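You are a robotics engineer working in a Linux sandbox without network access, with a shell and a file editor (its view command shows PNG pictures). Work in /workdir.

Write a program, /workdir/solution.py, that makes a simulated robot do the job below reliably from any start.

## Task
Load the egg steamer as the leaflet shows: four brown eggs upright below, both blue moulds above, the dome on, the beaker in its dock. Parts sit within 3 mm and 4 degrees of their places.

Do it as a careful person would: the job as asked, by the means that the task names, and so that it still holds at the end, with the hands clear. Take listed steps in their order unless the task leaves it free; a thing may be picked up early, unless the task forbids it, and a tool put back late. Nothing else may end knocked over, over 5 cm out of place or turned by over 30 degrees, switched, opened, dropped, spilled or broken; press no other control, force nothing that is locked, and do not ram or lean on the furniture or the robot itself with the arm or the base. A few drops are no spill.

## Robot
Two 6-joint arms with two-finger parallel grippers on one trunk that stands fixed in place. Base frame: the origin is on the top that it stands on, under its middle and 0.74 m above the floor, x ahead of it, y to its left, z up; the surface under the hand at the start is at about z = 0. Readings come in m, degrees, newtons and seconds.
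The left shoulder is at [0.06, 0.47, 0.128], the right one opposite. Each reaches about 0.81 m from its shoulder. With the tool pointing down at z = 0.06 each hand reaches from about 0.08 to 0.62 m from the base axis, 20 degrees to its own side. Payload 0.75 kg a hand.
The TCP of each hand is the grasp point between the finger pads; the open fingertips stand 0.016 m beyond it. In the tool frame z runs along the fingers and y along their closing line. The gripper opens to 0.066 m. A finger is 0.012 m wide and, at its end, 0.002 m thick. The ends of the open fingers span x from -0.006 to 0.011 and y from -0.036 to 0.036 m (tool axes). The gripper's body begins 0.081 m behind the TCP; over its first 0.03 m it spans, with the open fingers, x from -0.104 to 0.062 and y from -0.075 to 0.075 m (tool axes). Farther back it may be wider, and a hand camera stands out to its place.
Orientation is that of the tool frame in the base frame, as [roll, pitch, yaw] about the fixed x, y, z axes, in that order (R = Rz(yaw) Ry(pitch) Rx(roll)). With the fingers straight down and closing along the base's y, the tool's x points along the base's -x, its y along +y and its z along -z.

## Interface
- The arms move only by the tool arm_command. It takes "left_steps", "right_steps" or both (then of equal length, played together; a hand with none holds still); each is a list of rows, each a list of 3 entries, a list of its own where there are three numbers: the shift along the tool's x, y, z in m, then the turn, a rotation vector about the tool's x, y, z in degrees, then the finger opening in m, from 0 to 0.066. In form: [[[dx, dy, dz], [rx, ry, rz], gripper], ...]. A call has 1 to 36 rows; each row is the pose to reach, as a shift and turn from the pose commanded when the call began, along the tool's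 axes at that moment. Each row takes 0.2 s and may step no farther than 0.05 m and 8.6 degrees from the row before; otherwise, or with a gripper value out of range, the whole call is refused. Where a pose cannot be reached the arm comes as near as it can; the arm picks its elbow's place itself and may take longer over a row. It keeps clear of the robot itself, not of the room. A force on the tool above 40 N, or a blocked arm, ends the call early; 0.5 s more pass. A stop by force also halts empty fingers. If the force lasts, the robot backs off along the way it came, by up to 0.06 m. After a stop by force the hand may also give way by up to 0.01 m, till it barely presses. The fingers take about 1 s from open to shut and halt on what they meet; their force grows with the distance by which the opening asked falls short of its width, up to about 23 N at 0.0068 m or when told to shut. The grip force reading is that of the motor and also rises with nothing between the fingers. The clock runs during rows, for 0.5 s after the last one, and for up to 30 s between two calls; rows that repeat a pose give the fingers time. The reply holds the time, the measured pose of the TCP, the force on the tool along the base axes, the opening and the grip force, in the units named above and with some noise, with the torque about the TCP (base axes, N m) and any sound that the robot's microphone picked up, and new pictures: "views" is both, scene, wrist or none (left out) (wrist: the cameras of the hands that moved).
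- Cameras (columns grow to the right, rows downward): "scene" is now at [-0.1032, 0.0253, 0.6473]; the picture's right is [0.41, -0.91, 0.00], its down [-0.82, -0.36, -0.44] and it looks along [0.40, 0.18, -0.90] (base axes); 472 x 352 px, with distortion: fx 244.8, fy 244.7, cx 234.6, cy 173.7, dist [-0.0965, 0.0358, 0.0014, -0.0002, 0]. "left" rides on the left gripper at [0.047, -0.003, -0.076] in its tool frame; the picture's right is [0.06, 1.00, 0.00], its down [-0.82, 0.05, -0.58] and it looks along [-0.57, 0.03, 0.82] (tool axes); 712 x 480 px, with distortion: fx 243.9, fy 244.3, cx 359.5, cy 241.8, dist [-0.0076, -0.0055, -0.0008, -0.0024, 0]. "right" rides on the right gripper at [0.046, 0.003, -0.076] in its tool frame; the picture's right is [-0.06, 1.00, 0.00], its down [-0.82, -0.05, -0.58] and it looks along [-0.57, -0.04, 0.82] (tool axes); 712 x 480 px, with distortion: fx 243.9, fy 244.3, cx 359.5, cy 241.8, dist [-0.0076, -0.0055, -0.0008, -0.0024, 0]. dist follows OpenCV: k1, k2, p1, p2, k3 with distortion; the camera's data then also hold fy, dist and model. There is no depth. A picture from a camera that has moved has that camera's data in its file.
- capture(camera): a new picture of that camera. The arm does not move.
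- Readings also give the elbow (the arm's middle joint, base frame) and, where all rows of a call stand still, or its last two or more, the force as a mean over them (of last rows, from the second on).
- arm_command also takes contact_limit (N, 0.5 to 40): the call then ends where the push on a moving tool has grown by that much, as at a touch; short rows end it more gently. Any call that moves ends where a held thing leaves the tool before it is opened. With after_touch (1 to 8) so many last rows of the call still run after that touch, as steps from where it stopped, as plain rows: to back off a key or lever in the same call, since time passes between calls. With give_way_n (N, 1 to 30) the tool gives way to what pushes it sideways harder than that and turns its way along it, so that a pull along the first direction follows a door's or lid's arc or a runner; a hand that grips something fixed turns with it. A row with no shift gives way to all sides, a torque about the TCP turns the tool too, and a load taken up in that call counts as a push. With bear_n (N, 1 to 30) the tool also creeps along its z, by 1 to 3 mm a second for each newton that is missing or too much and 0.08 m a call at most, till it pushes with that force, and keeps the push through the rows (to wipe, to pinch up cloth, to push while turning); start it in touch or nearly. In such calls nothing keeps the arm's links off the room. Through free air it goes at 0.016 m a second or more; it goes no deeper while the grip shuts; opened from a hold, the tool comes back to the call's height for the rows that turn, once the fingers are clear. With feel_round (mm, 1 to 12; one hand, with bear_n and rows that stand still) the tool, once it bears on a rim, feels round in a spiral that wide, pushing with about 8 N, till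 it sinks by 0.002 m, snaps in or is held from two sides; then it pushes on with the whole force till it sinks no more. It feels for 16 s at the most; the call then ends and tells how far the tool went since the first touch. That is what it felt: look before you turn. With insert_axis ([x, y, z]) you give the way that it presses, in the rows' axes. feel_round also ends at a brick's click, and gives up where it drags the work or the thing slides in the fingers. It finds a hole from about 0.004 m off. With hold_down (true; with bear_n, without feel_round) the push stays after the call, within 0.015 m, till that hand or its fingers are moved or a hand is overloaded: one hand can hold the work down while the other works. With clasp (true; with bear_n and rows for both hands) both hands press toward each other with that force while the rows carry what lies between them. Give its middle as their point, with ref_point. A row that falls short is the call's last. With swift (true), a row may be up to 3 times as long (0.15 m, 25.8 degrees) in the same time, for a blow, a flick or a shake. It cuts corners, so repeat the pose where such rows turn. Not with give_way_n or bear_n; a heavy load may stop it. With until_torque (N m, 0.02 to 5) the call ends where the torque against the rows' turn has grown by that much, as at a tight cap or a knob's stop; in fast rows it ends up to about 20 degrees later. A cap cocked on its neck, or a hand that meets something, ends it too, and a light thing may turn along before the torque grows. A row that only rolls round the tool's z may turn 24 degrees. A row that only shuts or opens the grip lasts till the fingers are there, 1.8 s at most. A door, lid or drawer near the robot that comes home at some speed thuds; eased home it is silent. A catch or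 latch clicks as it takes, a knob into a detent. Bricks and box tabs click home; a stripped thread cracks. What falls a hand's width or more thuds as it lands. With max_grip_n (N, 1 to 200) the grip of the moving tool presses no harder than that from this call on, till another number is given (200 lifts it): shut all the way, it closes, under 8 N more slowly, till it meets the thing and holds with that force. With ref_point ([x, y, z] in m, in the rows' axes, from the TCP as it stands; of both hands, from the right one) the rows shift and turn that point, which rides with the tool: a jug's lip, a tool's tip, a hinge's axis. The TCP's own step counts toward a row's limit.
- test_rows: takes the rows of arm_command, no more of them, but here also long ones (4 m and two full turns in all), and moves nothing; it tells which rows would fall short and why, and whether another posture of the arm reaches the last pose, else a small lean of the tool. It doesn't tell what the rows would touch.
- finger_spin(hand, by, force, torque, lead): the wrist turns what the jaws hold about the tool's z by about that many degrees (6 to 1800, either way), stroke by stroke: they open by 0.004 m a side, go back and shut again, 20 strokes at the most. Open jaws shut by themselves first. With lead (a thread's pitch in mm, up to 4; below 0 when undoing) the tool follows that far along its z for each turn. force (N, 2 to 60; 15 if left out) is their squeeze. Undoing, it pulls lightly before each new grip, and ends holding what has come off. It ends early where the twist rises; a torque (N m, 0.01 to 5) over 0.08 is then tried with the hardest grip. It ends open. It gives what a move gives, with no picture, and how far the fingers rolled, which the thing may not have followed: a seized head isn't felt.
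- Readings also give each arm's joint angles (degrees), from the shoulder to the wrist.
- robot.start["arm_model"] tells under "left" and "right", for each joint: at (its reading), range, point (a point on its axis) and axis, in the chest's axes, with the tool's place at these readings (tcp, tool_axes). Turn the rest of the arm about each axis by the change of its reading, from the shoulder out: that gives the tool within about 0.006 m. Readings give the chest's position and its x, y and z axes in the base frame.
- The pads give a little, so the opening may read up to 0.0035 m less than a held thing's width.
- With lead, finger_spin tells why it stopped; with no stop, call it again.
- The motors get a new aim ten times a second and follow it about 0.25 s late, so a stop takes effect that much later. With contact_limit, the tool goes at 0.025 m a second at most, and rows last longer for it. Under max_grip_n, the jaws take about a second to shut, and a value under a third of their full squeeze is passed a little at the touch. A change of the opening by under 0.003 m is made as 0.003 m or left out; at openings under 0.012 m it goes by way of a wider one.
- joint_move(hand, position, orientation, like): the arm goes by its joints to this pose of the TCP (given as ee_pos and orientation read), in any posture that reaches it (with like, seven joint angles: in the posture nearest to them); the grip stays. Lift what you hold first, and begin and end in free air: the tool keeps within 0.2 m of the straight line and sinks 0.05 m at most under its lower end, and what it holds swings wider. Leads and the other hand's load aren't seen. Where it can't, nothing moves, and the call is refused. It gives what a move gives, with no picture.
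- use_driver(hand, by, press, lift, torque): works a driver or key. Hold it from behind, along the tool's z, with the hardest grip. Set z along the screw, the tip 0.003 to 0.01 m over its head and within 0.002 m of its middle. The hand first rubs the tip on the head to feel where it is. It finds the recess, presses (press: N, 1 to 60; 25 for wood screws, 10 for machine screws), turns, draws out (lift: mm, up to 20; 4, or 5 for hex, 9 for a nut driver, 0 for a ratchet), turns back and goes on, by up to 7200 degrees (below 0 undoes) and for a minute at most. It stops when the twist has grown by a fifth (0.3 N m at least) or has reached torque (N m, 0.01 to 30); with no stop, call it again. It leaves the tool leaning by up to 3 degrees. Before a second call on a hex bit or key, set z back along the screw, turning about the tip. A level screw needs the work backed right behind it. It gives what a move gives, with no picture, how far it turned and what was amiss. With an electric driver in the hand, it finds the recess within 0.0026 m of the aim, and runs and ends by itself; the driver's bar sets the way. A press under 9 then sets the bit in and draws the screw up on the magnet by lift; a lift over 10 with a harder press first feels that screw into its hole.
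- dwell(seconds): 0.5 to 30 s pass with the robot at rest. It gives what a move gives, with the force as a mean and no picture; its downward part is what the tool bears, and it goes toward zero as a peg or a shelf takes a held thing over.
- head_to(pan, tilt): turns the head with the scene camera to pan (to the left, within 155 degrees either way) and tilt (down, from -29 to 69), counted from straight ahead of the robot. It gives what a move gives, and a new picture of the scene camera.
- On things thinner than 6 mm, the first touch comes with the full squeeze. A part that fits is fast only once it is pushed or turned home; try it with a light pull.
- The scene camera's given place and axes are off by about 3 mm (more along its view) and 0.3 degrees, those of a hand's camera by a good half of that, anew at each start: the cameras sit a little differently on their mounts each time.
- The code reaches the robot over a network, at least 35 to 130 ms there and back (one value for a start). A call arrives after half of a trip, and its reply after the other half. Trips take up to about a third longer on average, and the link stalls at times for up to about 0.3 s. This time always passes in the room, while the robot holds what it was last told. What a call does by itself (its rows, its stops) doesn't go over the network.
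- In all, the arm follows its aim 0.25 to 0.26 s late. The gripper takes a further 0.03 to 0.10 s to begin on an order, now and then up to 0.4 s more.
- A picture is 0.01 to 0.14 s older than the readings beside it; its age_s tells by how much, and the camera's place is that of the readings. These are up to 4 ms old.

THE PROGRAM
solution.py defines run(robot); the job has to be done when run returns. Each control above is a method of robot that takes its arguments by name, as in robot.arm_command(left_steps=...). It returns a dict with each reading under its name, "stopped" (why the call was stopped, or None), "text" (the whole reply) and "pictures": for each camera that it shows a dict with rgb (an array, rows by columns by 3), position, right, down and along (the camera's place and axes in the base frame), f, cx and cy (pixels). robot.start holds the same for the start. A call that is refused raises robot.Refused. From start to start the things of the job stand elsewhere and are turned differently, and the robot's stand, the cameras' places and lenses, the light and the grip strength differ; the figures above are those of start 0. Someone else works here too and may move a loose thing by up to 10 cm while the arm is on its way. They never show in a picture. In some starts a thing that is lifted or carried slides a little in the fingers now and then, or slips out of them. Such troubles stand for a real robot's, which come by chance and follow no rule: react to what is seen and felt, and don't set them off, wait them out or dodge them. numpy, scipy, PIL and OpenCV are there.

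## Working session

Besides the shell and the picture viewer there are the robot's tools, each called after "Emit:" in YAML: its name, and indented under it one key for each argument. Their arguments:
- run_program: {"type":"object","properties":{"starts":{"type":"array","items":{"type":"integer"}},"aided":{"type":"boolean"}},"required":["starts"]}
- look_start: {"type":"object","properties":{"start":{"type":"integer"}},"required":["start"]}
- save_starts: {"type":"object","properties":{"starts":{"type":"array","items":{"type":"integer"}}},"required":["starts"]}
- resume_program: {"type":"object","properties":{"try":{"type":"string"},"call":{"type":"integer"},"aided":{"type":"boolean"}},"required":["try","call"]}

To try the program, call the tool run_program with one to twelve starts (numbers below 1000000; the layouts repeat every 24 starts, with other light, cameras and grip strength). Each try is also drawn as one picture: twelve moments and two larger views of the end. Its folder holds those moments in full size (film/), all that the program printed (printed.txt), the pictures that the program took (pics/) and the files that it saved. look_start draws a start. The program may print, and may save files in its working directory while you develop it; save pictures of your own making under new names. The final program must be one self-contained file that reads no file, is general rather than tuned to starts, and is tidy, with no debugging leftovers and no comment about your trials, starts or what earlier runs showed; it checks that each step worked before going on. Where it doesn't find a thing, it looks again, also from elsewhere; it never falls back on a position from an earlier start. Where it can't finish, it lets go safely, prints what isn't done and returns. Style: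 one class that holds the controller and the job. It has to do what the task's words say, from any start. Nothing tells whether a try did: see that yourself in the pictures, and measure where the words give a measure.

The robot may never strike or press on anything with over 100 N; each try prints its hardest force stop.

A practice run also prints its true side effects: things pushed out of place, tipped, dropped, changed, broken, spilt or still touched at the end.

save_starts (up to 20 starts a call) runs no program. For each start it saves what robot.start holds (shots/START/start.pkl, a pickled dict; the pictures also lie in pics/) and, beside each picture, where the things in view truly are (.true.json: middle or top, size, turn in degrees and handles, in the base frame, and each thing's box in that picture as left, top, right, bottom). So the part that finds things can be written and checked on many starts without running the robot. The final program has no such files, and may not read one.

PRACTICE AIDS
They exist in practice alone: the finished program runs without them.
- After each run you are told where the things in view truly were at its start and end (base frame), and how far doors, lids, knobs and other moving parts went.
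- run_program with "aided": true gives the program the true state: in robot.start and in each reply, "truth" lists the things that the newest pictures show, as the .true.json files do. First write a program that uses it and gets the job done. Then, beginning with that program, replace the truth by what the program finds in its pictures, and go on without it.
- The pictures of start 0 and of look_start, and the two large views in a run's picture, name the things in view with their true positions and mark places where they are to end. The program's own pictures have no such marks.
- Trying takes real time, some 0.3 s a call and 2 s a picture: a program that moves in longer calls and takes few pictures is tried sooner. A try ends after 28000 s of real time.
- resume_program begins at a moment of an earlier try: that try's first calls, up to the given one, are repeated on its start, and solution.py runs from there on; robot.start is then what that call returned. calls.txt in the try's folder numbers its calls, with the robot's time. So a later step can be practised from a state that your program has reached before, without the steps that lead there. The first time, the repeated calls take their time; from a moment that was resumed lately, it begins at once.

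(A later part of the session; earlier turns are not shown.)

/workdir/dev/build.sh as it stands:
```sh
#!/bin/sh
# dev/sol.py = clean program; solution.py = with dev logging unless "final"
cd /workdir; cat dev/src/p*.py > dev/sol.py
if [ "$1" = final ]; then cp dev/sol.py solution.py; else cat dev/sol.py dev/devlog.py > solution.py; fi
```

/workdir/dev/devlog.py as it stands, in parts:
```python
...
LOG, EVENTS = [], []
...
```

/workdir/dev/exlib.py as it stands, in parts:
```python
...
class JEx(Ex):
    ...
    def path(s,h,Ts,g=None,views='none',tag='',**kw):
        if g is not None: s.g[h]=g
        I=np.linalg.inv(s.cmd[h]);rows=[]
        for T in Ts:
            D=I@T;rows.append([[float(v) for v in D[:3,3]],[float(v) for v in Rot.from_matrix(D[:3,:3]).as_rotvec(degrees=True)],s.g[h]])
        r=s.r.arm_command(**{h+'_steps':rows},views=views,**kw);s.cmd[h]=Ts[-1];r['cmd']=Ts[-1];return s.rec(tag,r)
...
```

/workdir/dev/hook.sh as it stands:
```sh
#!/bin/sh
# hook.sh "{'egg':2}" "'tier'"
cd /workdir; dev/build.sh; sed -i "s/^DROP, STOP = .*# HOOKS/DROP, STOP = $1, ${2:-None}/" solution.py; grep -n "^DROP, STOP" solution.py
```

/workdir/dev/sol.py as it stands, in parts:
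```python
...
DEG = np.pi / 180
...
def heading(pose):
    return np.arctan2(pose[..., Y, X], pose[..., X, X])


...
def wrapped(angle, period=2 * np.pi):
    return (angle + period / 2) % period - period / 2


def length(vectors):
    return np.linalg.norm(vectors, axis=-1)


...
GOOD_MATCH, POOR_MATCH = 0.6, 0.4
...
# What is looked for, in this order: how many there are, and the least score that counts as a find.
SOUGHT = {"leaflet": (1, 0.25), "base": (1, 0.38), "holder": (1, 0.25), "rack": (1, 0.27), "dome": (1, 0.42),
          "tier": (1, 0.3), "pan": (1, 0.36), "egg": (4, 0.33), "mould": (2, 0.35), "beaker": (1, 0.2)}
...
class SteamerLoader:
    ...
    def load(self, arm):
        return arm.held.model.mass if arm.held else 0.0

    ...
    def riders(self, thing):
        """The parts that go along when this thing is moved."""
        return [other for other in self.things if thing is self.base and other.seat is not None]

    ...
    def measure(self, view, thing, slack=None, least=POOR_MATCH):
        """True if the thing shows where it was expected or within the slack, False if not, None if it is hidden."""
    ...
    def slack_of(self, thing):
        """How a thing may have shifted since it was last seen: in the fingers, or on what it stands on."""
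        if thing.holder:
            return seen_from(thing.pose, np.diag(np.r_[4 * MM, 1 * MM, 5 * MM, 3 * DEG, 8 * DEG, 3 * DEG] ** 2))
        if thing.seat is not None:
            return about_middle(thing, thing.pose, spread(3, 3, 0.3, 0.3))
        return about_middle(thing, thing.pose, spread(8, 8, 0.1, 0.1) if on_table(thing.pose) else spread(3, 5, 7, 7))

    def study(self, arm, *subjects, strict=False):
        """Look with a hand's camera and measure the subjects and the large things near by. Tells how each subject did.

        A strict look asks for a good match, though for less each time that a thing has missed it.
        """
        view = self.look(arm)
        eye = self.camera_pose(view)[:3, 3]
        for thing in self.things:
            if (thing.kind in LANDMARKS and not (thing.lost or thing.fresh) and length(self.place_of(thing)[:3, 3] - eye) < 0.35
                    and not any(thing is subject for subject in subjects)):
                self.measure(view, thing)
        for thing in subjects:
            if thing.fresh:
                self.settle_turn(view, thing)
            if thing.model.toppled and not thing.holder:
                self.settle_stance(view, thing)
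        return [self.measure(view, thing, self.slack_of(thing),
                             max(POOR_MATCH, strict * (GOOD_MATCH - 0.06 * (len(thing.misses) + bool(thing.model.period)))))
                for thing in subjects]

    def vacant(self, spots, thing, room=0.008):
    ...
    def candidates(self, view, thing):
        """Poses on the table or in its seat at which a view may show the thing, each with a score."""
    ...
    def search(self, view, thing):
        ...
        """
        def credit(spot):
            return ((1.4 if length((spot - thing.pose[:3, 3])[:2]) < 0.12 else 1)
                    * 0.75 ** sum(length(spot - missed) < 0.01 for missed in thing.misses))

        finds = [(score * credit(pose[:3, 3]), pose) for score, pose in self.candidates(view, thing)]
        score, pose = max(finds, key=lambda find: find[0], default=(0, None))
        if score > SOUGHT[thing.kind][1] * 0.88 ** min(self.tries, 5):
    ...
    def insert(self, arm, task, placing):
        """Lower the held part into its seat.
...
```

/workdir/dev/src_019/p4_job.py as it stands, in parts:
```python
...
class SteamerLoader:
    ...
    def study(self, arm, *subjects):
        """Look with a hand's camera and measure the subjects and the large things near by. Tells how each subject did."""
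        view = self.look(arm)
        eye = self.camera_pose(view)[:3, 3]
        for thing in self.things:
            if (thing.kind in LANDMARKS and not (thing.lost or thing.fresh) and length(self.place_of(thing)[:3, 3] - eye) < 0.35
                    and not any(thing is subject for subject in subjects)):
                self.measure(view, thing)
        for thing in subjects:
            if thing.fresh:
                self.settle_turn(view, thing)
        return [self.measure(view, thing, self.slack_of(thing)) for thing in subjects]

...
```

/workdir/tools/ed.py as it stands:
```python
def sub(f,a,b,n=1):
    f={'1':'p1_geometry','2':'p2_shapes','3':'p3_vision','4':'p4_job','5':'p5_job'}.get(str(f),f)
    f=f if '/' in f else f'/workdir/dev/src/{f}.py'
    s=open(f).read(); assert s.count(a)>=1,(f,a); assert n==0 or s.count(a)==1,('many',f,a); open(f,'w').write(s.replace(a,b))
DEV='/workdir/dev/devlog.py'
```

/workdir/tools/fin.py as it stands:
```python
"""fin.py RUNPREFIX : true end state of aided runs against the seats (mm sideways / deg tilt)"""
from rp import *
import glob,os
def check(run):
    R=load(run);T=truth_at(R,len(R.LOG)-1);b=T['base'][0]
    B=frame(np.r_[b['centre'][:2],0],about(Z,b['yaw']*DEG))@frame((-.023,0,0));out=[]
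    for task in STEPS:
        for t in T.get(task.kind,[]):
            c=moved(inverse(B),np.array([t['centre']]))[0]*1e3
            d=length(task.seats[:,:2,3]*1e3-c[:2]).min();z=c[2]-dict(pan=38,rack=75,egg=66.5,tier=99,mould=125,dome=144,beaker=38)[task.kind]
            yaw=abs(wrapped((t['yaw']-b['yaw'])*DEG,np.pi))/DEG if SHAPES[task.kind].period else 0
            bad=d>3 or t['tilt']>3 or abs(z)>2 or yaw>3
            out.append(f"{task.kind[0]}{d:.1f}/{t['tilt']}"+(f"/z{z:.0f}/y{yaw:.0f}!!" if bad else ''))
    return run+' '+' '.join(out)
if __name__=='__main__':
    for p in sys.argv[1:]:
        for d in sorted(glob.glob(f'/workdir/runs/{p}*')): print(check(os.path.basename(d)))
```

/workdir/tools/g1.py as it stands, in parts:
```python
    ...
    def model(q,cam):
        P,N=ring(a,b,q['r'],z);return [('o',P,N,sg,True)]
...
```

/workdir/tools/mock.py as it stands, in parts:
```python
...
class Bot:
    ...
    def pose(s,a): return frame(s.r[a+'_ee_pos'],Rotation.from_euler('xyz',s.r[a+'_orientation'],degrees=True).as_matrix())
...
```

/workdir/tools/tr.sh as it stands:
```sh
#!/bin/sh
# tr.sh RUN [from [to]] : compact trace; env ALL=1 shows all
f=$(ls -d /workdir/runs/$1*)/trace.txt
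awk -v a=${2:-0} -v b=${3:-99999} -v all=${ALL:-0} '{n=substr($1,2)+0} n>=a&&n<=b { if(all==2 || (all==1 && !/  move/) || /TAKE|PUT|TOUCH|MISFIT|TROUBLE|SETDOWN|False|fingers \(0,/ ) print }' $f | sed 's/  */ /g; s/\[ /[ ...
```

```bash
cd /workdir/tools; python3 - <<'E'
from ed import *
sub(4,'''        """Look with a hand's camera and measure the subjects and the large things near by. Tells how each subject did.

        A strict look asks for a good match, though for less each time that a thing has missed it.
        """
''','''        """Look with a hand's camera and measure the subjects and the large things near by. Tells how each subject did."""
''')
sub(4,'''        return [self.measure(view, thing, self.slack_of(thing),
                             max(POOR_MATCH, strict * (GOOD_MATCH - 0.06 * (len(thing.misses) + bool(thing.model.period)))))
                for thing in subjects]
''','''        return [self.measure(view, thing, self.slack_of(thing), self.strict_match(thing) if strict else POOR_MATCH)
                for thing in subjects]

    def strict_match(self, thing):
        """The match that a strict look asks for: less where parts cover each other, and after each miss."""
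        if thing.seat is not None or self.riders(thing):
            return POOR_MATCH
        return max(POOR_MATCH, GOOD_MATCH - 0.06 * (len(thing.misses) + bool(thing.model.period)))
''')
sub(4,'''        def credit(spot):
            return ((1.4 if length((spot - thing.pose[:3, 3])[:2]) < 0.12 else 1)
                    * 0.75 ** sum(length(spot - missed) < 0.01 for missed in thing.misses))

        finds = [(score * credit(pose[:3, 3]), pose) for score, pose in self.candidates(view, thing)]
''','''        def credit(pose):
            near = length((pose - thing.pose)[:2, 3]) < 0.12
            turned = thing.model.period and abs(wrapped(heading(pose) - heading(thing.pose), thing.model.period)) > 30 * DEG
            misses = sum(length(pose[:3, 3] - missed) < 0.01 for missed in thing.misses)
            return (1 + near * (0.2 if turned else 0.4)) * 0.75 ** misses

        finds = [(score * credit(pose), pose) for score, pose in self.candidates(view, thing)]
''')
sub(4,'"base": (1, 0.38)','"base": (1, 0.33)')
E
cd ..; dev/hook.sh "{}" "'tier'"
```

```text
1822:DROP, STOP = {}, 'tier'
```

Emit:
run_program:
  starts: [26,27,28,31,33,36,39,40,42,43,45,47]
  aided: true

```text
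start 26: the program ran to its end; ended at 276 s after 168 calls; force stops 0; side effects: none; picture: runs/027_start26/film.png
truly, at the start (base frame, m): egg steamer base middle [0.386, 0.137, 0.031], turned -91.0 degrees; water pan middle [0.273, 0.353, 0.01], turned -3.0 degrees; egg rack middle [0.427, 0.36, 0.025], turned -91.0 degrees; brown egg middle [0.1, 0.067, 0.028], turned -97.0 degrees; brown egg middle [0.134, -0.088, 0.028], turned 177.0 degrees; brown egg middle [0.135, -0.161, 0.028], turned -17.0 degrees; brown egg middle [0.299, -0.089, 0.031], turned -90.0 degrees; upper tier middle [0.411, -0.072, 0.045], turned -89.0 degrees; blue egg bite mould middle [0.25, 0.198, 0.015], turned 119.0 degrees; blue egg bite mould middle [0.095, 0.153, 0.015], turned -98.0 degrees; steamer dome middle [0.388, 0.519, 0.034], turned 0.0 degrees; water beaker middle [0.166, 0.09, 0.03], turned 120.0 degrees; wooden egg holder middle [0.265, -0.055, 0.01], turned -90.0 degrees; waffle iron top middle [0.344, -0.24, 0.012], turned -90.0 degrees; leaflet middle [0.616, 0.143, 0.133], turned -91.0 degrees; lamp cap middle [0.205, -0.38, 0.008], turned -90.0 degrees
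truly, at the end (base frame, m): egg steamer base middle [0.386, 0.137, 0.031], turned -91.0 degrees; water pan middle [0.386, 0.158, 0.038], turned -91.0 degrees; egg rack middle [0.387, 0.159, 0.075], turned -92.0 degrees; brown egg middle [0.416, 0.124, 0.067], turned -129.0 degrees; brown egg middle [0.358, 0.194, 0.066], turned -139.0 degrees; brown egg middle [0.418, 0.192, 0.067], turned 48.0 degrees; brown egg middle [0.356, 0.126, 0.066], turned -49.0 degrees; upper tier middle [0.411, -0.072, 0.045], turned -89.0 degrees; blue egg bite mould middle [0.25, 0.198, 0.015], turned 119.0 degrees; blue egg bite mould middle [0.095, 0.153, 0.015], turned -98.0 degrees; steamer dome middle [0.388, 0.519, 0.034], turned 0.0 degrees; water beaker middle [0.166, 0.09, 0.03], turned 120.0 degrees; clamp knob middle [0.21, -0.5, 0.011], turned -90.0 degrees; pin cap middle [0.205, -0.44, 0.009], turned -90.0 degrees; lower waffle plate middle [0.305, -0.405, 0.006], turned -90.0 degrees; lamp cap middle [0.205, -0.38, 0.008], turned -90.0 degrees
The steamer is loaded.
cpu 57.298212578 calls 169 pictures 64

start 27: the program ran to its end; ended at 260 s after 157 calls; force stops 0; side effects: none; picture: runs/027_start27/film.png
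truly, at the start (base frame, m): egg steamer base middle [0.39, 0.128, 0.031], turned -94.0 degrees; water pan middle [0.253, 0.328, 0.01], turned -91.0 degrees; egg rack middle [0.413, 0.327, 0.025], turned -97.0 degrees; brown egg middle [0.159, 0.103, 0.028], turned -129.0 degrees; brown egg middle [0.125, -0.093, 0.028], turned -163.0 degrees; brown egg middle [0.106, -0.008, 0.028], turned 42.0 degrees; brown egg middle [0.212, -0.177, 0.028], turned 129.0 degrees; upper tier middle [0.415, -0.08, 0.045], turned -87.0 degrees; blue egg bite mould middle [0.218, 0.209, 0.015], turned -5.0 degrees; blue egg bite mould middle [0.233, 0.111, 0.015], turned -96.0 degrees; steamer dome middle [0.426, 0.514, 0.034], turned -19.0 degrees; water beaker middle [0.132, 0.292, 0.03], turned 97.0 degrees; wooden egg holder middle [0.265, -0.055, 0.01], turned -90.0 degrees; waffle iron top middle [0.344, -0.24, 0.012], turned -90.0 degrees; leaflet middle [0.612, 0.106, 0.133], turned -90.0 degrees; lower waffle plate middle [0.305, -0.405, 0.006], turned -90.0 degrees
truly, at the end (base frame, m): egg steamer base middle [0.39, 0.128, 0.031], turned -94.0 degrees; water pan middle [0.392, 0.149, 0.038], turned -93.0 degrees; egg rack middle [0.39, 0.151, 0.075], turned -93.0 degrees; brown egg middle [0.362, 0.187, 0.066], turned -93.0 degrees; brown egg middle [0.358, 0.119, 0.066], turned -93.0 degrees; brown egg middle [0.418, 0.115, 0.066], turned 38.0 degrees; brown egg middle [0.422, 0.183, 0.067], turned 92.0 degrees; upper tier middle [0.415, -0.08, 0.045], turned -87.0 degrees; blue egg bite mould middle [0.218, 0.209, 0.015], turned -5.0 degrees; blue egg bite mould middle [0.233, 0.111, 0.015], turned -96.0 degrees; steamer dome middle [0.426, 0.514, 0.034],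 turned -19.0 degrees; water beaker middle [0.132, 0.292, 0.03], turned 97.0 degrees; clamp knob middle [0.21, -0.5, 0.011], turned -90.0 degrees; pin cap middle [0.205, -0.44, 0.009], turned -90.0 degrees; lower waffle plate middle [0.305, -0.405, 0.006], turned -90.0 degrees; lamp cap middle [0.205, -0.38, 0.008], turned -90.0 degrees
The steamer is loaded.
cpu 45.848138671 calls 158 pictures 57

start 28: the program ran to its end; ended at 332 s after 196 calls; force stops 0; side effects: none; picture: runs/027_start28/film.png
truly, at the start (base frame, m): egg steamer base middle [0.371, 0.125, 0.031], turned -89.0 degrees; water pan middle [0.11, 0.278, 0.01], turned 151.0 degrees; egg rack middle [0.418, 0.312, 0.025], turned -179.0 degrees; brown egg middle [0.116, 0.151, 0.028], turned -32.0 degrees; brown egg middle [0.122, 0.06, 0.028], turned -37.0 degrees; brown egg middle [0.25, 0.263, 0.028], turned 13.0 degrees; brown egg middle [0.309, -0.091, 0.031], turned -86.0 degrees; upper tier middle [0.43, -0.07, 0.045], turned -90.0 degrees; blue egg bite mould middle [0.247, 0.347, 0.015], turned 84.0 degrees; blue egg bite mould middle [0.198, 0.121, 0.015], turned -69.0 degrees; steamer dome middle [0.279, 0.513, 0.034], turned -99.0 degrees; water beaker middle [0.143, -0.103, 0.03], turned 2.0 degrees; wooden egg holder middle [0.273, -0.06, 0.01], turned -86.0 degrees; waffle iron top middle [0.344, -0.24, 0.012], turned -90.0 degrees; leaflet middle [0.606, 0.183, 0.133], turned -90.0 degrees; lamp cap middle [0.205, -0.38, 0.008], turned -90.0 degrees
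truly, at the end (base frame, m): egg steamer base middle [0.371, 0.125, 0.031], turned -89.0 degrees; water pan middle [0.371, 0.15, 0.038], turned -90.0 degrees; egg rack middle [0.37, 0.148, 0.075], turned 91.0 degrees; brown egg middle [0.401, 0.114, 0.066], turned 1.0 degrees; brown egg middle [0.4, 0.182, 0.066], turned 46.0 degrees; brown egg middle [0.34, 0.182, 0.067], turned 13.0 degrees; brown egg middle [0.34, 0.114, 0.067], turned 39.0 degrees; upper tier middle [0.43, -0.07, 0.045], turned -90.0 degrees; blue egg bite mould middle [0.247, 0.347, 0.015], turned 84.0 degrees; blue egg bite mould middle [0.198, 0.121, 0.015], turned -69.0 degrees; steamer dome middle [0.279, 0.513, 0.034], turned -99.0 degrees; water beaker middle [0.143, -0.103, 0.03], turned 2.0 degrees; clamp knob middle [0.21, -0.5, 0.011], turned -90.0 degrees; pin cap middle [0.205, -0.44, 0.009], turned -90.0 degrees; lower waffle plate middle [0.305, -0.405, 0.006], turned -90.0 degrees; lamp cap middle [0.205, -0.38, 0.008], turned -90.0 degrees
Trouble: the egg can't be taken as planned
The steamer is loaded.
cpu 62.00949279899999 calls 197 pictures 71

start 31: the program ran to its end; ended at 256 s after 154 calls; force stops 0; side effects: none; picture: runs/027_start31/film.png
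truly, at the start (base frame, m): egg steamer base middle [0.335, 0.249, 0.031], turned -93.0 degrees; water pan middle [0.265, 0.435, 0.01], turned -90.0 degrees; egg rack middle [0.415, 0.448, 0.025], turned -89.0 degrees; brown egg middle [0.246, 0.062, 0.031], turned -85.0 degrees; brown egg middle [0.314, 0.069, 0.031], turned -85.0 degrees; brown egg middle [0.252, -0.006, 0.031], turned -85.0 degrees; brown egg middle [0.057, 0.111, 0.028], turned 175.0 degrees; upper tier middle [0.43, 0.03, 0.045], turned -90.0 degrees; blue egg bite mould middle [0.204, 0.319, 0.015], turned 125.0 degrees; blue egg bite mould middle [0.189, 0.167, 0.015], turned -2.0 degrees; steamer dome middle [0.31, 0.609, 0.034], turned -9.0 degrees; water beaker middle [0.129, 0.238, 0.03], turned -91.0 degrees; waffle iron base middle [0.382, -0.49, 0.045], turned -90.0 degrees; leaflet middle [0.619, -0.46, 0.133], turned -90.0 degrees; upper waffle plate middle [0.44, -0.305, 0.023], turned -90.0 degrees; lower waffle plate middle [0.305, -0.305, 0.006], turned -90.0 degrees
truly, at the end (base frame, m): egg steamer base middle [0.335, 0.249, 0.031], turned -93.0 degrees; water pan middle [0.337, 0.27, 0.038], turned -93.0 degrees; egg rack middle [0.336, 0.271, 0.075], turned -93.0 degrees; brown egg middle [0.304, 0.238, 0.067], turned -19.0 degrees; brown egg middle [0.368, 0.303, 0.066], turned -45.0 degrees; brown egg middle [0.364, 0.235, 0.067], turned -63.0 degrees; brown egg middle [0.308, 0.306, 0.067], turned -142.0 degrees; upper tier middle [0.43, 0.03, 0.045], turned -90.0 degrees; blue egg bite mould middle [0.204, 0.319, 0.015], turned 125.0 degrees; blue egg bite mould middle [0.189, 0.167, 0.015], turned -2.0 degrees; steamer dome middle [0.31, 0.609, 0.034], turned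 -9.0 degrees; water beaker middle [0.129, 0.238, 0.03], turned -91.0 degrees; clamp knob middle [0.21, -0.4, 0.011], turned -90.0 degrees; waffle iron base middle [0.382, -0.49, 0.045], turned -90.0 degrees; pin cap middle [0.205, -0.34, 0.009], turned -90.0 degrees; drip tray middle [0.267, -0.64, 0.01], turned -90.0 degrees
The steamer is loaded.
cpu 46.572901991 calls 155 pictures 57

start 33: the program ran to its end; ended at 580 s after 200 calls; force stops 0; side effects: es egg b broken; picture: runs/027_start33/film.png
truly, at the start (base frame, m): egg steamer base middle [0.389, 0.19, 0.031], turned -84.0 degrees; water pan middle [0.264, 0.383, 0.01], turned -92.0 degrees; egg rack middle [0.422, 0.414, 0.025], turned -94.0 degrees; brown egg middle [0.129, 0.123, 0.028], turned 7.0 degrees; brown egg middle [0.079, 0.056, 0.028], turned -110.0 degrees; brown egg middle [0.223, -0.044, 0.031], turned -80.0 degrees; brown egg middle [0.14, -0.122, 0.028], turned 5.0 degrees; upper tier middle [0.415, -0.011, 0.045], turned -88.0 degrees; blue egg bite mould middle [0.105, 0.261, 0.015], turned -93.0 degrees; blue egg bite mould middle [0.233, 0.24, 0.015], turned -130.0 degrees; steamer dome middle [0.249, 0.55, 0.034], turned 154.0 degrees; water beaker middle [0.245, 0.112, 0.03], turned 52.0 degrees; waffle iron base middle [0.382, -0.54, 0.045], turned -90.0 degrees; upper waffle plate middle [0.44, -0.355, 0.023], turned -90.0 degrees; lower waffle plate middle [0.305, -0.355, 0.006], turned -90.0 degrees; leaflet middle [0.619, -0.51, 0.133], turned -90.0 degrees
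truly, at the end (base frame, m): egg steamer base middle [0.389, 0.19, 0.031], turned -84.0 degrees; water pan middle [0.388, 0.211, 0.038], turned -84.0 degrees; egg rack middle [0.387, 0.211, 0.075], turned -84.0 degrees; brown egg middle [0.421, 0.18, 0.067], turned 42.0 degrees; brown egg middle [-8.5, 0.55, -60.742], turned -112.0 degrees; brown egg middle [0.354, 0.242, 0.066], turned -84.0 degrees; brown egg middle [0.14, -0.122, 0.028], turned 5.0 degrees; upper tier middle [0.415, -0.011, 0.045], turned -88.0 degrees; blue egg bite mould middle [0.105, 0.261, 0.015], turned -93.0 degrees; blue egg bite mould middle [0.233, 0.24, 0.015], turned -130.0 degrees; steamer dome middle [0.249, 0.55, 0.034], turned 154.0 degrees; water beaker middle [0.245, 0.112, 0.03], turned 52.0 degrees; clamp knob middle [0.21, -0.45, 0.011], turned -90.0 degrees; pin cap middle [0.205, -0.39, 0.009], turned -90.0 degrees; waffle iron base middle [0.382, -0.54, 0.045], turned -90.0 degrees; lower waffle plate middle [0.305, -0.355, 0.006], turned -90.0 degrees
Trouble: the left arm was stopped: stopped in row 6 (left hand): the held thing left the tool; the commanded pose is now the measured one
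Trouble: the egg isn't where it was
Trouble: the egg isn't where it was
Trouble: the egg isn't where it was
Trouble: the egg isn't where it was
Trouble: the egg isn't where it was
Trouble: the egg isn't where it was
Trouble: the egg isn't where it was
Trouble: the egg isn't where it was
Trouble: the egg isn't where it was
Trouble: the egg isn't where it was
Trouble: the egg isn't where it was
Trouble: the egg isn't where it was
Trouble: the egg isn't where it was
Trouble: the egg isn't where it was
Trouble: the egg isn't where it was
Trouble: the egg isn't where it was
Trouble: the egg isn't where it was
Trouble: the egg isn't where it was
Trouble: the egg isn't where it was
Trouble: the egg isn't where it was
Trouble: the egg isn't where it was
Trouble: the egg isn't where it was
Trouble: the egg isn't where it was
Trouble: the egg isn't where it was
Not done: egg, tier, mould, dome, beaker.
cpu 314.245056733 calls 201 pictures 96

start 36: the program ran to its end; ended at 261 s after 159 calls; force stops 0; side effects: none; picture: runs/027_start36/film.png
truly, at the start (base frame, m): egg steamer base middle [0.386, 0.129, 0.031], turned -85.0 degrees; water pan middle [0.27, 0.346, 0.01], turned 76.0 degrees; egg rack middle [0.42, 0.34, 0.025], turned -90.0 degrees; brown egg middle [0.165, 0.004, 0.028], turned -9.0 degrees; brown egg middle [0.062, -0.088, 0.028], turned -62.0 degrees; brown egg middle [0.165, 0.212, 0.028], turned 49.0 degrees; brown egg middle [0.305, -0.116, 0.031], turned -89.0 degrees; upper tier middle [0.432, -0.072, 0.045], turned -89.0 degrees; blue egg bite mould middle [0.167, 0.127, 0.015], turned -10.0 degrees; blue egg bite mould middle [0.068, 0.243, 0.015], turned 102.0 degrees; steamer dome middle [0.399, 0.523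, 0.034], turned 4.0 degrees; water beaker middle [0.257, 0.213, 0.03], turned 24.0 degrees; wooden egg holder middle [0.27, -0.083, 0.01], turned -89.0 degrees; waffle iron top middle [0.344, -0.24, 0.012], turned -90.0 degrees; leaflet middle [0.614, 0.189, 0.133], turned -91.0 degrees; lamp cap middle [0.205, -0.38, 0.008], turned -90.0 degrees
truly, at the end (base frame, m): egg steamer base middle [0.358, 0.118, 0.031], turned -83.0 degrees; water pan middle [0.354, 0.14, 0.038], turned 97.0 degrees; egg rack middle [0.354, 0.142, 0.075], turned -83.0 degrees; brown egg middle [0.388, 0.111, 0.067], turned 22.0 degrees; brown egg middle [0.329, 0.104, 0.066], turned 74.0 degrees; brown egg middle [0.321, 0.172, 0.067], turned 65.0 degrees; brown egg middle [0.38, 0.179, 0.067], turned -120.0 degrees; upper tier middle [0.432, -0.072, 0.045], turned -89.0 degrees; blue egg bite mould middle [0.167, 0.127, 0.015], turned -10.0 degrees; blue egg bite mould middle [0.068, 0.243, 0.015], turned 102.0 degrees; steamer dome middle [0.399, 0.523, 0.034], turned 4.0 degrees; water beaker middle [0.257, 0.213, 0.03], turned 24.0 degrees; clamp knob middle [0.21, -0.5, 0.011], turned -90.0 degrees; pin cap middle [0.205, -0.44, 0.009], turned -90.0 degrees; lower waffle plate middle [0.305, -0.405, 0.006], turned -90.0 degrees; lamp cap middle [0.205, -0.38, 0.008], turned -90.0 degrees
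The steamer is loaded.
cpu 47.438839054 calls 160 pictures 59

start 39: the program ran to its end; ended at 259 s after 148 calls; force stops 0; side effects: none; picture: runs/027_start39/film.png
truly, at the start (base frame, m): egg steamer base middle [0.349, 0.137, 0.031], turned -85.0 degrees; water pan middle [0.262, 0.363, 0.01], turned -101.0 degrees; egg rack middle [0.42, 0.34, 0.025], turned -90.0 degrees; brown egg middle [0.152, 0.147, 0.028], turned 16.0 degrees; brown egg middle [0.132, -0.147, 0.028], turned -75.0 degrees; brown egg middle [0.105, -0.042, 0.028], turned 17.0 degrees; brown egg middle [0.21, -0.197, 0.028], turned 116.0 degrees; upper tier middle [0.427, -0.095, 0.045], turned -91.0 degrees; blue egg bite mould middle [0.217, 0.231, 0.015], turned 21.0 degrees; blue egg bite mould middle [0.096, 0.274, 0.015], turned -102.0 degrees; steamer dome middle [0.351, 0.519, 0.034], turned -7.0 degrees; water beaker middle [0.224, 0.124, 0.03], turned -20.0 degrees; wooden egg holder middle [0.265, -0.055, 0.01], turned -90.0 degrees; waffle iron top middle [0.344, -0.24, 0.012], turned -90.0 degrees; leaflet middle [0.613, 0.195, 0.133], turned -92.0 degrees; lamp cap middle [0.205, -0.38, 0.008], turned -90.0 degrees
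truly, at the end (base frame, m): egg steamer base middle [0.349, 0.137, 0.031], turned -85.0 degrees; water pan middle [0.349, 0.16, 0.038], turned -85.0 degrees; egg rack middle [0.348, 0.159, 0.075], turned -85.0 degrees; brown egg middle [0.381, 0.127, 0.066], turned 28.0 degrees; brown egg middle [0.321, 0.123, 0.066], turned 5.0 degrees; brown egg middle [0.316, 0.19, 0.067], turned 61.0 degrees; brown egg middle [0.375, 0.195, 0.067], turned 109.0 degrees; upper tier middle [0.427, -0.095, 0.045], turned -91.0 degrees; blue egg bite mould middle [0.217, 0.231, 0.015], turned 21.0 degrees; blue egg bite mould middle [0.096, 0.274, 0.015], turned -102.0 degrees; steamer dome middle [0.351, 0.519, 0.034], turned -7.0 degrees; water beaker middle [0.224, 0.124, 0.03], turned -20.0 degrees; clamp knob middle [0.21, -0.5, 0.011], turned -90.0 degrees; pin cap middle [0.205, -0.44, 0.009], turned -90.0 degrees; lower waffle plate middle [0.305, -0.405, 0.006], turned -90.0 degrees; lamp cap middle [0.205, -0.38, 0.008], turned -90.0 degrees
The steamer is loaded.
cpu 48.201773899 calls 149 pictures 55

start 40: the program ran to its end; ended at 285 s after 176 calls; force stops 0; side effects: none; picture: runs/027_start40/film.png
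truly, at the start (base frame, m): egg steamer base middle [0.37, 0.138, 0.031], turned -92.0 degrees; water pan middle [0.243, 0.401, 0.01], turned 119.0 degrees; egg rack middle [0.417, 0.334, 0.025], turned -91.0 degrees; brown egg middle [0.066, -0.096, 0.028], turned -96.0 degrees; brown egg middle [0.224, 0.072, 0.028], turned -14.0 degrees; brown egg middle [0.165, -0.087, 0.028], turned 115.0 degrees; brown egg middle [0.312, -0.088, 0.031], turned -87.0 degrees; upper tier middle [0.424, -0.076, 0.045], turned -89.0 degrees; blue egg bite mould middle [0.143, 0.189, 0.015], turned 2.0 degrees; blue egg bite mould middle [0.244, 0.174, 0.015], turned -78.0 degrees; steamer dome middle [0.452, 0.51, 0.034], turned -77.0 degrees; water beaker middle [0.126, 0.028, 0.03], turned -175.0 degrees; wooden egg holder middle [0.277, -0.055, 0.01], turned -87.0 degrees; waffle iron top middle [0.344, -0.24, 0.012], turned -90.0 degrees; leaflet middle [0.612, 0.157, 0.133], turned -89.0 degrees; lower waffle plate middle [0.305, -0.405, 0.006], turned -90.0 degrees
truly, at the end (base frame, m): egg steamer base middle [0.37, 0.138, 0.031], turned -92.0 degrees; water pan middle [0.372, 0.16, 0.038], turned 87.0 degrees; egg rack middle [0.372, 0.16, 0.075], turned -93.0 degrees; brown egg middle [0.341, 0.127, 0.066], turned 20.0 degrees; brown egg middle [0.4, 0.125, 0.066], turned -3.0 degrees; brown egg middle [0.344, 0.195, 0.067], turned 142.0 degrees; brown egg middle [0.404, 0.192, 0.067], turned -142.0 degrees; upper tier middle [0.424, -0.076, 0.045], turned -89.0 degrees; blue egg bite mould middle [0.143, 0.189, 0.015], turned 2.0 degrees; blue egg bite mould middle [0.244, 0.174, 0.015], turned -78.0 degrees; steamer dome middle [0.452, 0.51, 0.034], turned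 -77.0 degrees; water beaker middle [0.126, 0.028, 0.03], turned -175.0 degrees; clamp knob middle [0.21, -0.5, 0.011], turned -90.0 degrees; pin cap middle [0.205, -0.44, 0.009], turned -90.0 degrees; lower waffle plate middle [0.305, -0.405, 0.006], turned -90.0 degrees; lamp cap middle [0.205, -0.38, 0.008], turned -90.0 degrees
Trouble: the egg doesn't sit well
The steamer is loaded.
cpu 52.267040685 calls 177 pictures 66

start 42: the program ran to its end; ended at 257 s after 153 calls; force stops 0; side effects: none; picture: runs/027_start42/film.png
truly, at the start (base frame, m): egg steamer base middle [0.402, 0.297, 0.031], turned -85.0 degrees; water pan middle [0.272, 0.495, 0.01], turned 10.0 degrees; egg rack middle [0.451, 0.659, 0.025], turned -78.0 degrees; brown egg middle [0.226, 0.116, 0.031], turned -73.0 degrees; brown egg middle [0.116, 0.117, 0.028], turned -15.0 degrees; brown egg middle [0.151, 0.289, 0.028], turned 69.0 degrees; brown egg middle [0.311, 0.07, 0.031], turned -73.0 degrees; upper tier middle [0.43, 0.08, 0.045], turned -90.0 degrees; blue egg bite mould middle [0.252, 0.373, 0.015], turned -91.0 degrees; blue egg bite mould middle [0.243, 0.286, 0.015], turned 148.0 degrees; steamer dome middle [0.235, 0.674, 0.034], turned -20.0 degrees; water beaker middle [0.276, 0.209, 0.03], turned -98.0 degrees; waffle iron base middle [0.382, -0.44, 0.045], turned -90.0 degrees; overflow ring middle [0.42, -0.615, 0.005], turned -90.0 degrees; leaflet middle [0.619, -0.41, 0.133], turned -90.0 degrees; drip tray middle [0.267, -0.59, 0.01], turned -90.0 degrees
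truly, at the end (base frame, m): egg steamer base middle [0.402, 0.297, 0.031], turned -85.0 degrees; water pan middle [0.4, 0.32, 0.038], turned -85.0 degrees; egg rack middle [0.399, 0.32, 0.075], turned -85.0 degrees; brown egg middle [0.426, 0.356, 0.067], turned 0.0 degrees; brown egg middle [0.366, 0.351, 0.067], turned 43.0 degrees; brown egg middle [0.431, 0.289, 0.067], turned 105.0 degrees; brown egg middle [0.372, 0.284, 0.067], turned -14.0 degrees; upper tier middle [0.43, 0.08, 0.045], turned -90.0 degrees; blue egg bite mould middle [0.252, 0.373, 0.015], turned -91.0 degrees; blue egg bite mould middle [0.243, 0.286, 0.015], turned 148.0 degrees; steamer dome middle [0.235, 0.674, 0.034], turned -20.0 degrees; water beaker middle [0.276, 0.209, 0.03], turned -98.0 degrees; waffle iron base middle [0.382, -0.44, 0.045], turned -90.0 degrees; clamp knob middle [0.21, -0.35, 0.011], turned -90.0 degrees; drip tray middle [0.267, -0.59, 0.01], turned -90.0 degrees; pin cap middle [0.205, -0.29, 0.009], turned -90.0 degrees
Trouble: the pan isn't where it was
The steamer is loaded.
cpu 53.503645126 calls 154 pictures 58

start 43: the program ran to its end; ended at 266 s after 161 calls; force stops 0; side effects: none; picture: runs/027_start43/film.png
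truly, at the start (base frame, m): egg steamer base middle [0.366, 0.128, 0.031], turned -94.0 degrees; water pan middle [0.245, 0.359, 0.01], turned -31.0 degrees; egg rack middle [0.413, 0.324, 0.025], turned -91.0 degrees; brown egg middle [0.117, 0.001, 0.028], turned -172.0 degrees; brown egg middle [0.115, 0.242, 0.028], turned -171.0 degrees; brown egg middle [0.148, -0.139, 0.028], turned -117.0 degrees; brown egg middle [0.299, -0.089, 0.031], turned -90.0 degrees; upper tier middle [0.413, -0.088, 0.045], turned -91.0 degrees; blue egg bite mould middle [0.227, 0.217, 0.015], turned -166.0 degrees; blue egg bite mould middle [0.213, 0.072, 0.015], turned 101.0 degrees; steamer dome middle [0.426, 0.503, 0.034], turned 16.0 degrees; water beaker middle [0.22, -0.198, 0.03], turned 10.0 degrees; wooden egg holder middle [0.265, -0.055, 0.01], turned -90.0 degrees; waffle iron top middle [0.344, -0.24, 0.012], turned -90.0 degrees; leaflet middle [0.606, 0.168, 0.133], turned -90.0 degrees; lower waffle plate middle [0.305, -0.405, 0.006], turned -90.0 degrees
truly, at the end (base frame, m): egg steamer base middle [0.366, 0.128, 0.031], turned -94.0 degrees; water pan middle [0.366, 0.151, 0.038], turned -94.0 degrees; egg rack middle [0.367, 0.151, 0.075], turned -93.0 degrees; brown egg middle [0.339, 0.186, 0.067], turned -123.0 degrees; brown egg middle [0.395, 0.115, 0.066], turned -139.0 degrees; brown egg middle [0.335, 0.119, 0.067], turned -62.0 degrees; brown egg middle [0.399, 0.183, 0.067], turned -147.0 degrees; upper tier middle [0.413, -0.088, 0.045], turned -91.0 degrees; blue egg bite mould middle [0.227, 0.217, 0.015], turned -166.0 degrees; blue egg bite mould middle [0.213, 0.072, 0.015], turned 101.0 degrees; steamer dome middle [0.426,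 0.503, 0.034], turned 16.0 degrees; water beaker middle [0.22, -0.198, 0.03], turned 10.0 degrees; clamp knob middle [0.21, -0.5, 0.011], turned -90.0 degrees; pin cap middle [0.205, -0.44, 0.009], turned -90.0 degrees; lower waffle plate middle [0.305, -0.405, 0.006], turned -90.0 degrees; lamp cap middle [0.205, -0.38, 0.008], turned -90.0 degrees
Trouble: the rack isn't where it was
The steamer is loaded.
cpu 51.760127227 calls 162 pictures 61

start 45: the program ran to its end; ended at 258 s after 156 calls; force stops 0; side effects: none; picture: runs/027_start45/film.png
truly, at the start (base frame, m): egg steamer base middle [0.36, 0.134, 0.031], turned -100.0 degrees; water pan middle [0.255, 0.328, 0.01], turned -91.0 degrees; egg rack middle [0.42, 0.34, 0.025], turned -90.0 degrees; brown egg middle [0.07, 0.095, 0.028], turned 120.0 degrees; brown egg middle [0.131, 0.283, 0.028], turned -104.0 degrees; brown egg middle [0.154, -0.045, 0.028], turned -6.0 degrees; brown egg middle [0.318, -0.102, 0.031], turned -84.0 degrees; upper tier middle [0.43, -0.07, 0.045], turned -90.0 degrees; blue egg bite mould middle [0.225, 0.212, 0.015], turned -94.0 degrees; blue egg bite mould middle [0.23, 0.135, 0.015], turned -90.0 degrees; steamer dome middle [0.343, 0.533, 0.034], turned -8.0 degrees; water beaker middle [0.149, 0.189, 0.03], turned -140.0 degrees; wooden egg holder middle [0.281, -0.072, 0.01], turned -84.0 degrees; waffle iron top middle [0.344, -0.24, 0.012], turned -90.0 degrees; leaflet middle [0.604, 0.16, 0.133], turned -90.0 degrees; lamp cap middle [0.205, -0.38, 0.008], turned -90.0 degrees
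truly, at the end (base frame, m): egg steamer base middle [0.36, 0.134, 0.031], turned -100.0 degrees; water pan middle [0.364, 0.157, 0.038], turned -100.0 degrees; egg rack middle [0.363, 0.157, 0.075], turned -100.0 degrees; brown egg middle [0.399, 0.185, 0.066], turned -166.0 degrees; brown egg middle [0.34, 0.196, 0.066], turned -75.0 degrees; brown egg middle [0.387, 0.118, 0.067], turned 21.0 degrees; brown egg middle [0.328, 0.129, 0.067], turned -46.0 degrees; upper tier middle [0.43, -0.07, 0.045], turned -90.0 degrees; blue egg bite mould middle [0.225, 0.212, 0.015], turned -94.0 degrees; blue egg bite mould middle [0.23, 0.135, 0.015], turned -90.0 degrees; steamer dome middle [0.343, 0.533, 0.034], turned -8.0 degrees; water beaker middle [0.149, 0.189, 0.03], turned -140.0 degrees; clamp knob middle [0.21, -0.5, 0.011], turned -90.0 degrees; pin cap middle [0.205, -0.44, 0.009], turned -90.0 degrees; lamp cap middle [0.205, -0.38, 0.008], turned -90.0 degrees; lower waffle plate middle [0.305, -0.405, 0.006], turned -90.0 degrees
Trouble: the rack isn't where it was
The steamer is loaded.
cpu 51.420011172 calls 157 pictures 57

start 47: the program ran to its end; ended at 267 s after 161 calls; force stops 0; side effects: none; picture: runs/027_start47/film.png
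truly, at the start (base frame, m): egg steamer base middle [0.334, 0.134, 0.031], turned -163.0 degrees; water pan middle [0.219, 0.329, 0.01], turned -159.0 degrees; egg rack middle [0.389, 0.333, 0.025], turned -95.0 degrees; brown egg middle [0.225, -0.032, 0.031], turned -89.0 degrees; brown egg middle [0.153, 0.014, 0.028], turned -10.0 degrees; brown egg middle [0.117, -0.116, 0.028], turned 165.0 degrees; brown egg middle [0.294, -0.099, 0.031], turned -89.0 degrees; upper tier middle [0.433, -0.072, 0.045], turned -88.0 degrees; blue egg bite mould middle [0.142, 0.109, 0.015], turned -43.0 degrees; blue egg bite mould middle [0.144, 0.2, 0.015], turned 95.0 degrees; steamer dome middle [0.382, 0.515, 0.034], turned -133.0 degrees; water beaker middle [0.199, -0.199, 0.03], turned -164.0 degrees; wooden egg holder middle [0.26, -0.065, 0.01], turned -89.0 degrees; waffle iron top middle [0.344, -0.24, 0.012], turned -90.0 degrees; leaflet middle [0.614, 0.144, 0.133], turned -89.0 degrees; lamp cap middle [0.205, -0.38, 0.008], turned -90.0 degrees
truly, at the end (base frame, m): egg steamer base middle [0.334, 0.134, 0.031], turned -163.0 degrees; water pan middle [0.357, 0.142, 0.038], turned -162.0 degrees; egg rack middle [0.355, 0.142, 0.075], turned -162.0 degrees; brown egg middle [0.397, 0.123, 0.067], turned -57.0 degrees; brown egg middle [0.314, 0.16, 0.066], turned 18.0 degrees; brown egg middle [0.378, 0.181, 0.067], turned -172.0 degrees; brown egg middle [0.332, 0.103, 0.066], turned -5.0 degrees; upper tier middle [0.433, -0.072, 0.045], turned -88.0 degrees; blue egg bite mould middle [0.142, 0.109, 0.015], turned -43.0 degrees; blue egg bite mould middle [0.144, 0.2, 0.015], turned 95.0 degrees; steamer dome middle [0.382, 0.515, 0.034], turned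 -133.0 degrees; water beaker middle [0.199, -0.199, 0.03], turned -164.0 degrees; clamp knob middle [0.21, -0.5, 0.011], turned -90.0 degrees; pin cap middle [0.205, -0.44, 0.009], turned -90.0 degrees; lower waffle plate middle [0.305, -0.405, 0.006], turned -90.0 degrees; lamp cap middle [0.205, -0.38, 0.008], turned -90.0 degrees
The steamer is loaded.
cpu 47.809561809 calls 162 pictures 60
```

```bash
cd /workdir; python3 tools/fin.py 027 | cut -c1-110 | sed 's/ t[0-9].*//'; grep -n -m1 TROUBLE runs/027_start33/trace.txt | cut -c1-100; n=$(grep -m1 TROUBLE runs/027_start33/trace.txt | sed 's/^\[\([0-9]*\).*/\1/'); ALL=2 C=200 tools/tr.sh 027_start33 $((n-8)) $((n+12))
```

```text
027_start26 p2.0/0 r1.2/0 e1.1/2 e1.8/0 e0.6/1 e1.5/1
027_start27 p2.0/0 r1.6/0 e2.0/0 e1.2/1 e1.3/0 e1.9/1
027_start28 p2.0/0 r0.6/0 e0.5/1 e0.5/2 e1.3/2 e0.6/0
027_start31 p2.1/0 r1.0/0 e1.5/1 e1.5/0 e1.4/0 e1.7/0
027_start33 p2.3/0 r1.9/0 e2.4/3 e304.9/0/z-10/y0!! e1.7/0 e370.5/0/z-38/y0!!
027_start36 p1.5/0 r1.7/0 e1.1/1 e1.1/2 e1.1/1 e0.8/2
027_start39 p2.0/0 r1.4/0 e2.0/3 e2.2/2 e1.0/0 e1.8/1
027_start40 p1.6/0 r1.6/0 e2.8/1 e1.7/0 e2.2/1 e1.0/2
027_start42 p0.1/0 r1.0/0 e1.2/1 e1.9/1 e1.2/0 e1.0/1
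027_start43 p1.6/0 r0.6/0 e0.3/1 e1.4/0 e0.9/1 e0.2/2
027_start45 p0.3/0 r1.1/0 e0.8/1 e0.7/0 e0.4/1 e0.6/0
027_start47 p1.6/0 r1.6/0 e0.9/0 e2.4/1 e0.9/2 e1.1/0
138:[87 t147] TROUBLE the left arm was stopped: stopped in row 6 (left hand): the held thing left th
[79 t136] move l [82.5 54.2 83.8] miss [-0. -0.1 0.8] [0.2 0. 0.1] F [0.4, -0.2, 2.2]
[80 t136] see l egg True n40 m0.98 s3 [2.2 -0.7 -2.2 0.1 -0.2 -0.2] | true [79. 56. 28.] tilt 0 est-true [2.4 -1.9 -0.]
[81 t138] move l [83.3 53.6 78.8] miss [-0.4 -0.1 0.3] [0.2 -0. -0.1] F [-0.3, 0.0, 3.4]
[82 t138] see l egg True n40 m0.98 s1 [0.7 -0.2 -1.9 -0.2 -1.3 -0.1] | true [79. 56. 28.] tilt 0 est-true [2.4 -1.9 -0.]
[82 t138] TAKE left egg [81.4 54.1 -0.] joints [-81.6 22.7 96.7 -12. 65.9 -60.8] lean 12
[83 t140] move l [83.2 53.6 38.8] miss [0.9 -0.5 -0.3] [-0.1 -0. 0.] F [-0.4, -1.2, 2.4]
[84 t142] fingers (0, 13) gap 0.042 12.2
[85 t144] move l [84.1 53.9 67.] miss [0.6 -0.2 -1.2] [0.1 -0.2 -0.1] F [0.3, -0.7, -3.8]
[86 t144] see l egg* True n24 m0.99 s1 [0.4 0.1 -1.7 0.1 0.2 0.] | true [80. 56. 57.] tilt 0 est-true [2.3 -1.6 -0.5]
[86 t144] PUT left egg 3 0.0 0 effort 0.95 joints [-37.6 17.2 97.7 0.1 77.2 1.4]
[87 t147] move l [358.4 140.9 113.3] miss [-218.3 -68.4 19.2] [0.4 -0.3 18.7] F [-0.1, 1.2, -0.6]
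[87 t147] TROUBLE the left arm was stopped: stopped in row 6 (left hand): the held thing left the tool; the commanded pose is now the measured one
[88 t148] fingers (0.0292,) gap 0.0296 0.0
[89 t148] search S egg True [75.7 45.1 0.] 0 [0.29, 0.29, 0.23]
[89 t148] CHOOSE egg left 1.03 cpu 1.6
[90 t155] move l [127.6 45.1 83.8] miss [-0. 1.6 -3.] [0.4 0.1 0.1] F [0.9, -0.5, 2.4]
[91 t155] see l egg False n40 m0.28 s4 n40 m0.22 s1 [6.3 -2.4 -0.6 0.3 3.5 -0.6] | true [223. -44. 31.] tilt 0 est-true [-147.3 89.1 -3.]
[91 t155] TROUBLE the egg isn't where it was
[92 t155] see S egg None n15 m0.98 s1 [7. -0.8 -10.6 1.9 -2.4 0.3] | true [223. -44. 31.] tilt 0 est-true [4.7 -2.1 0.]
[92 t155] search S egg True [54.3 45.1 26.2] -170 [0.26, 0.26, 0.26]
[93 t163] move l [131.6 49.4 80.] miss [-0.4 -0.9 0.9] [0. 0.2 -0.2] F [1.4, -7.5, 0.5]
[94 t163] see l egg False n34 m0.26 s7 n34 m0.31 s13 [25.1 5.1 2.4 10.4 6. -3.9] | true [223. -44. 31.] tilt 0 est-true [-141.4 93.4 -9.]
[94 t163] TROUBLE the egg isn't where it was
[95 t163] search S leaflet True [518.9 208.4 0.] 1 [0.44, 0.43, 0.43]
[95 t163] search S base True [393.2 213.7 0.] -84 [0.43, 0.32, 0.26]
[95 t163] search S holder True [256.1 -6.7 0.] 10 [0.25, 0.25, 0.24]
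[95 t163] search S dome False [250. 551.9 0.] 154 [0.18, 0.16, 0.15]
[95 t163] search S tier True [421.9 -12.2 0.] 92 [0.61, 0.61, 0.61]
[95 t163] search S egg True [144.2 -126. 0.] 0 [0.89, 0.28, 0.28]
[95 t163] search S egg True [64.1 62.8 31.1] 122 [0.28, 0.27, 0.25]
[95 t163] search S egg True [191.9 -64. 36.7] -149 [0.24, 0.18, 0.16]
[95 t163] search S mould True [106.9 260.6 0.] 0 [0.77, 0.77, 0.76]
[95 t163] search S mould False [235.7 239.7 -0.] 0 [0.16, 0.12, 0.1]
[95 t163] search S beaker True [-10.6 48.7 14.9] 4 [0.23, 0.21, 0.21]
[96 t200] move l [250. 470. 270.] miss [0. 0.8 -0.7] [-0. -0.2 -0.] F [-3.5, -0.5, -2.9]
[97 t200] search S dome True [250.2 551.6 0.] 155 [0.59, 0.59, 0.59]
[97 t200] search S mould True [235.1 239.8 0.] 0 [0.73, 0.73, 0.73]
[98 t210] move l [127. -10.4 79.4] miss [1.5 -0.8 0.4] [0.2 -0.2 0.2] F [1.7, -0.7, 2.1]
[99 t210] see l egg False n39 m0.21 s14 n40 m0.23 s18 [-0.4 3.2 9.9 12.4 20.1 -2.5] | true [223. -44. 31.] tilt 0 est-true [-146. 83.6 -9.6]
[99 t210] TROUBLE the egg isn't where it was
```

```bash
cd /workdir; cat > /tmp/s20.py <<'E'
import sys; sys.path.insert(0,'/workdir/tools')
from rp import *
import glob,os
n=0
for d in sorted(glob.glob('runs/0[12]*')):
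    if not os.path.exists(d+'/log.pkl'): continue
    run=os.path.basename(d)
    try: R=load(run)
    except Exception as e: continue
    n+=1
    for c,(nm,kw,r) in enumerate(R.LOG):
        if r.get('stopped') and 'left the tool' in r['stopped']:
            arm='left' if 'left_steps' in kw else 'right'
            g=[i for i in range(c) if R.LOG[i][1].get(arm+'_steps') and R.LOG[i][1][arm+'_steps'][-1][2]>0][-1]+1
            while not R.LOG[g][1].get(arm+'_steps'): g+=1
            p0=np.array(R.LOG[g][2][arm+'_ee_pos']);p=np.array(r[arm+'_ee_pos'])
            print(run,c,'grip',R.LOG[g][2][arm+'_finger_gap'],'dt',round(r['t']-R.LOG[g][2]['t'],1),'calls',c-g,'moved',np.round((p-p0)*1e3),r['stopped'][8:18],'of',len(kw.get(arm+'_steps')), 'sound' in r['text'] and [l for l in r['text'].split('\n') if 'sound' in l])
print(n)
R=load('027_start33')
for c in range(85,92): print(c,R.LOG[c][2].get('t'),[(t['centre'],t['tilt']) for t in R.LOG[c][2].get('truth') or [] if 'brown' in t['name']])
print(R.LOG[87][2]['text'][:900])
E
python3 /tmp/s20.py
```

```text
018_start0 274 grip 0.027 dt 2.0 calls 1 moved [ 0.  0. 30.] in row 4 ( of 4 False
018_start0 285 grip 0.027 dt 4.6 calls 3 moved [  4. -24. 166.] in row 9 ( of 28 False
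020_start8 114 grip 0.0418 dt 5.2 calls 3 moved [-10. -95.  58.] in row 8 ( of 10 False
021_start3 143 grip 0.0418 dt 2.4 calls 1 moved [-1. -1. 34.] in row 4 ( of 4 False
025_start10 232 grip 0.0128 dt 4.0 calls 3 moved [-54.  16.  60.] in row 5 ( of 20 False
025_start18 76 grip 0.0148 dt 4.0 calls 4 moved [-1. -0. 32.] in row 1 ( of 3 False
026_start21 246 grip 0.0468 dt 12.4 calls 9 moved [168. -16. 105.] in row 4 ( of 4 False
027_start33 87 grip 0.042 dt 4.6 calls 3 moved [56. 19. 96.] in row 6 ( of 16 False
58
85 143.6 [([0.42, 0.181, 0.067], 3), ([0.08, 0.056, 0.057], 0), ([0.223, -0.044, 0.031], 0), ([0.14, -0.122, 0.028], 0)]
86 None [([0.42, 0.181, 0.067], 3), ([0.08, 0.056, 0.057], 0), ([0.223, -0.044, 0.031], 0), ([0.14, -0.122, 0.028], 0)]
87 146.8 [([0.42, 0.181, 0.067], 3), ([-8.5, 0.55, -60.742], 6), ([0.223, -0.044, 0.031], 0), ([0.14, -0.122, 0.028], 0)]
88 148.2 [([0.42, 0.181, 0.067], 3), ([-8.5, 0.55, -60.742], 6), ([0.223, -0.044, 0.031], 0), ([0.14, -0.122, 0.028], 0)]
89 None [([-8.5, 0.55, -60.742], 6), ([0.223, -0.044, 0.031], 0), ([0.14, -0.122, 0.028], 0)]
90 155.4 [([-8.5, 0.55, -60.742], 6), ([0.223, -0.044, 0.031], 0), ([0.14, -0.122, 0.028], 0)]
91 None [([0.42, 0.181, 0.067], 3), ([-8.5, 0.55, -60.742], 6), ([0.223, -0.044, 0.031], 0), ([0.14, -0.122, 0.028], 0)]
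t: 146.8
left_ee_pos: [0.1397, 0.0751, 0.134]
left_orientation: [178.6, -11.5, 159.1]
left_force: [-0.1, 1.2, -0.6]
left_torque: [-0.03, -0.08, 0.04]
left_finger_gap: 0.0152
left_finger_force: 0.1
left_joint angles: [74.4, 15.6, 0.0, 88.1, 8.5, 84.4, 51.9]
left_elbow: [0.097, 0.3369, 0.4009]
right_ee_pos: [0.246, -0.471, 0.27]
right_orientation: [-179.9, -0.1, -180.0]
right_force: [0.7, 0.8, 0.8]
right_torque: [0.02, 0.01, 0.0]
right_finger_gap: 0.066
right_finger_force: 0.0
right_joint angles: [-0.3, -32.0, 0.0, 111.3, -0.1, 100.8, -0.4]
right_elbow: [-0.0479, -0.4688, 0.414]
left joints allow a turn about the tool's z of: [220.0, -120.0]
chest position: [0.0001, 0.0, 0.128]
chest axes: [[1.0, 0.0, 0.0], [0.0, 1.0, 0.0], [0.0, 0.0, 1.0]]
head pan, tilt: [26.2, 59.7]
heard: crash
stopped in row 6 (left hand): the held thing left the tool; the commanded pose is now the measured one
```

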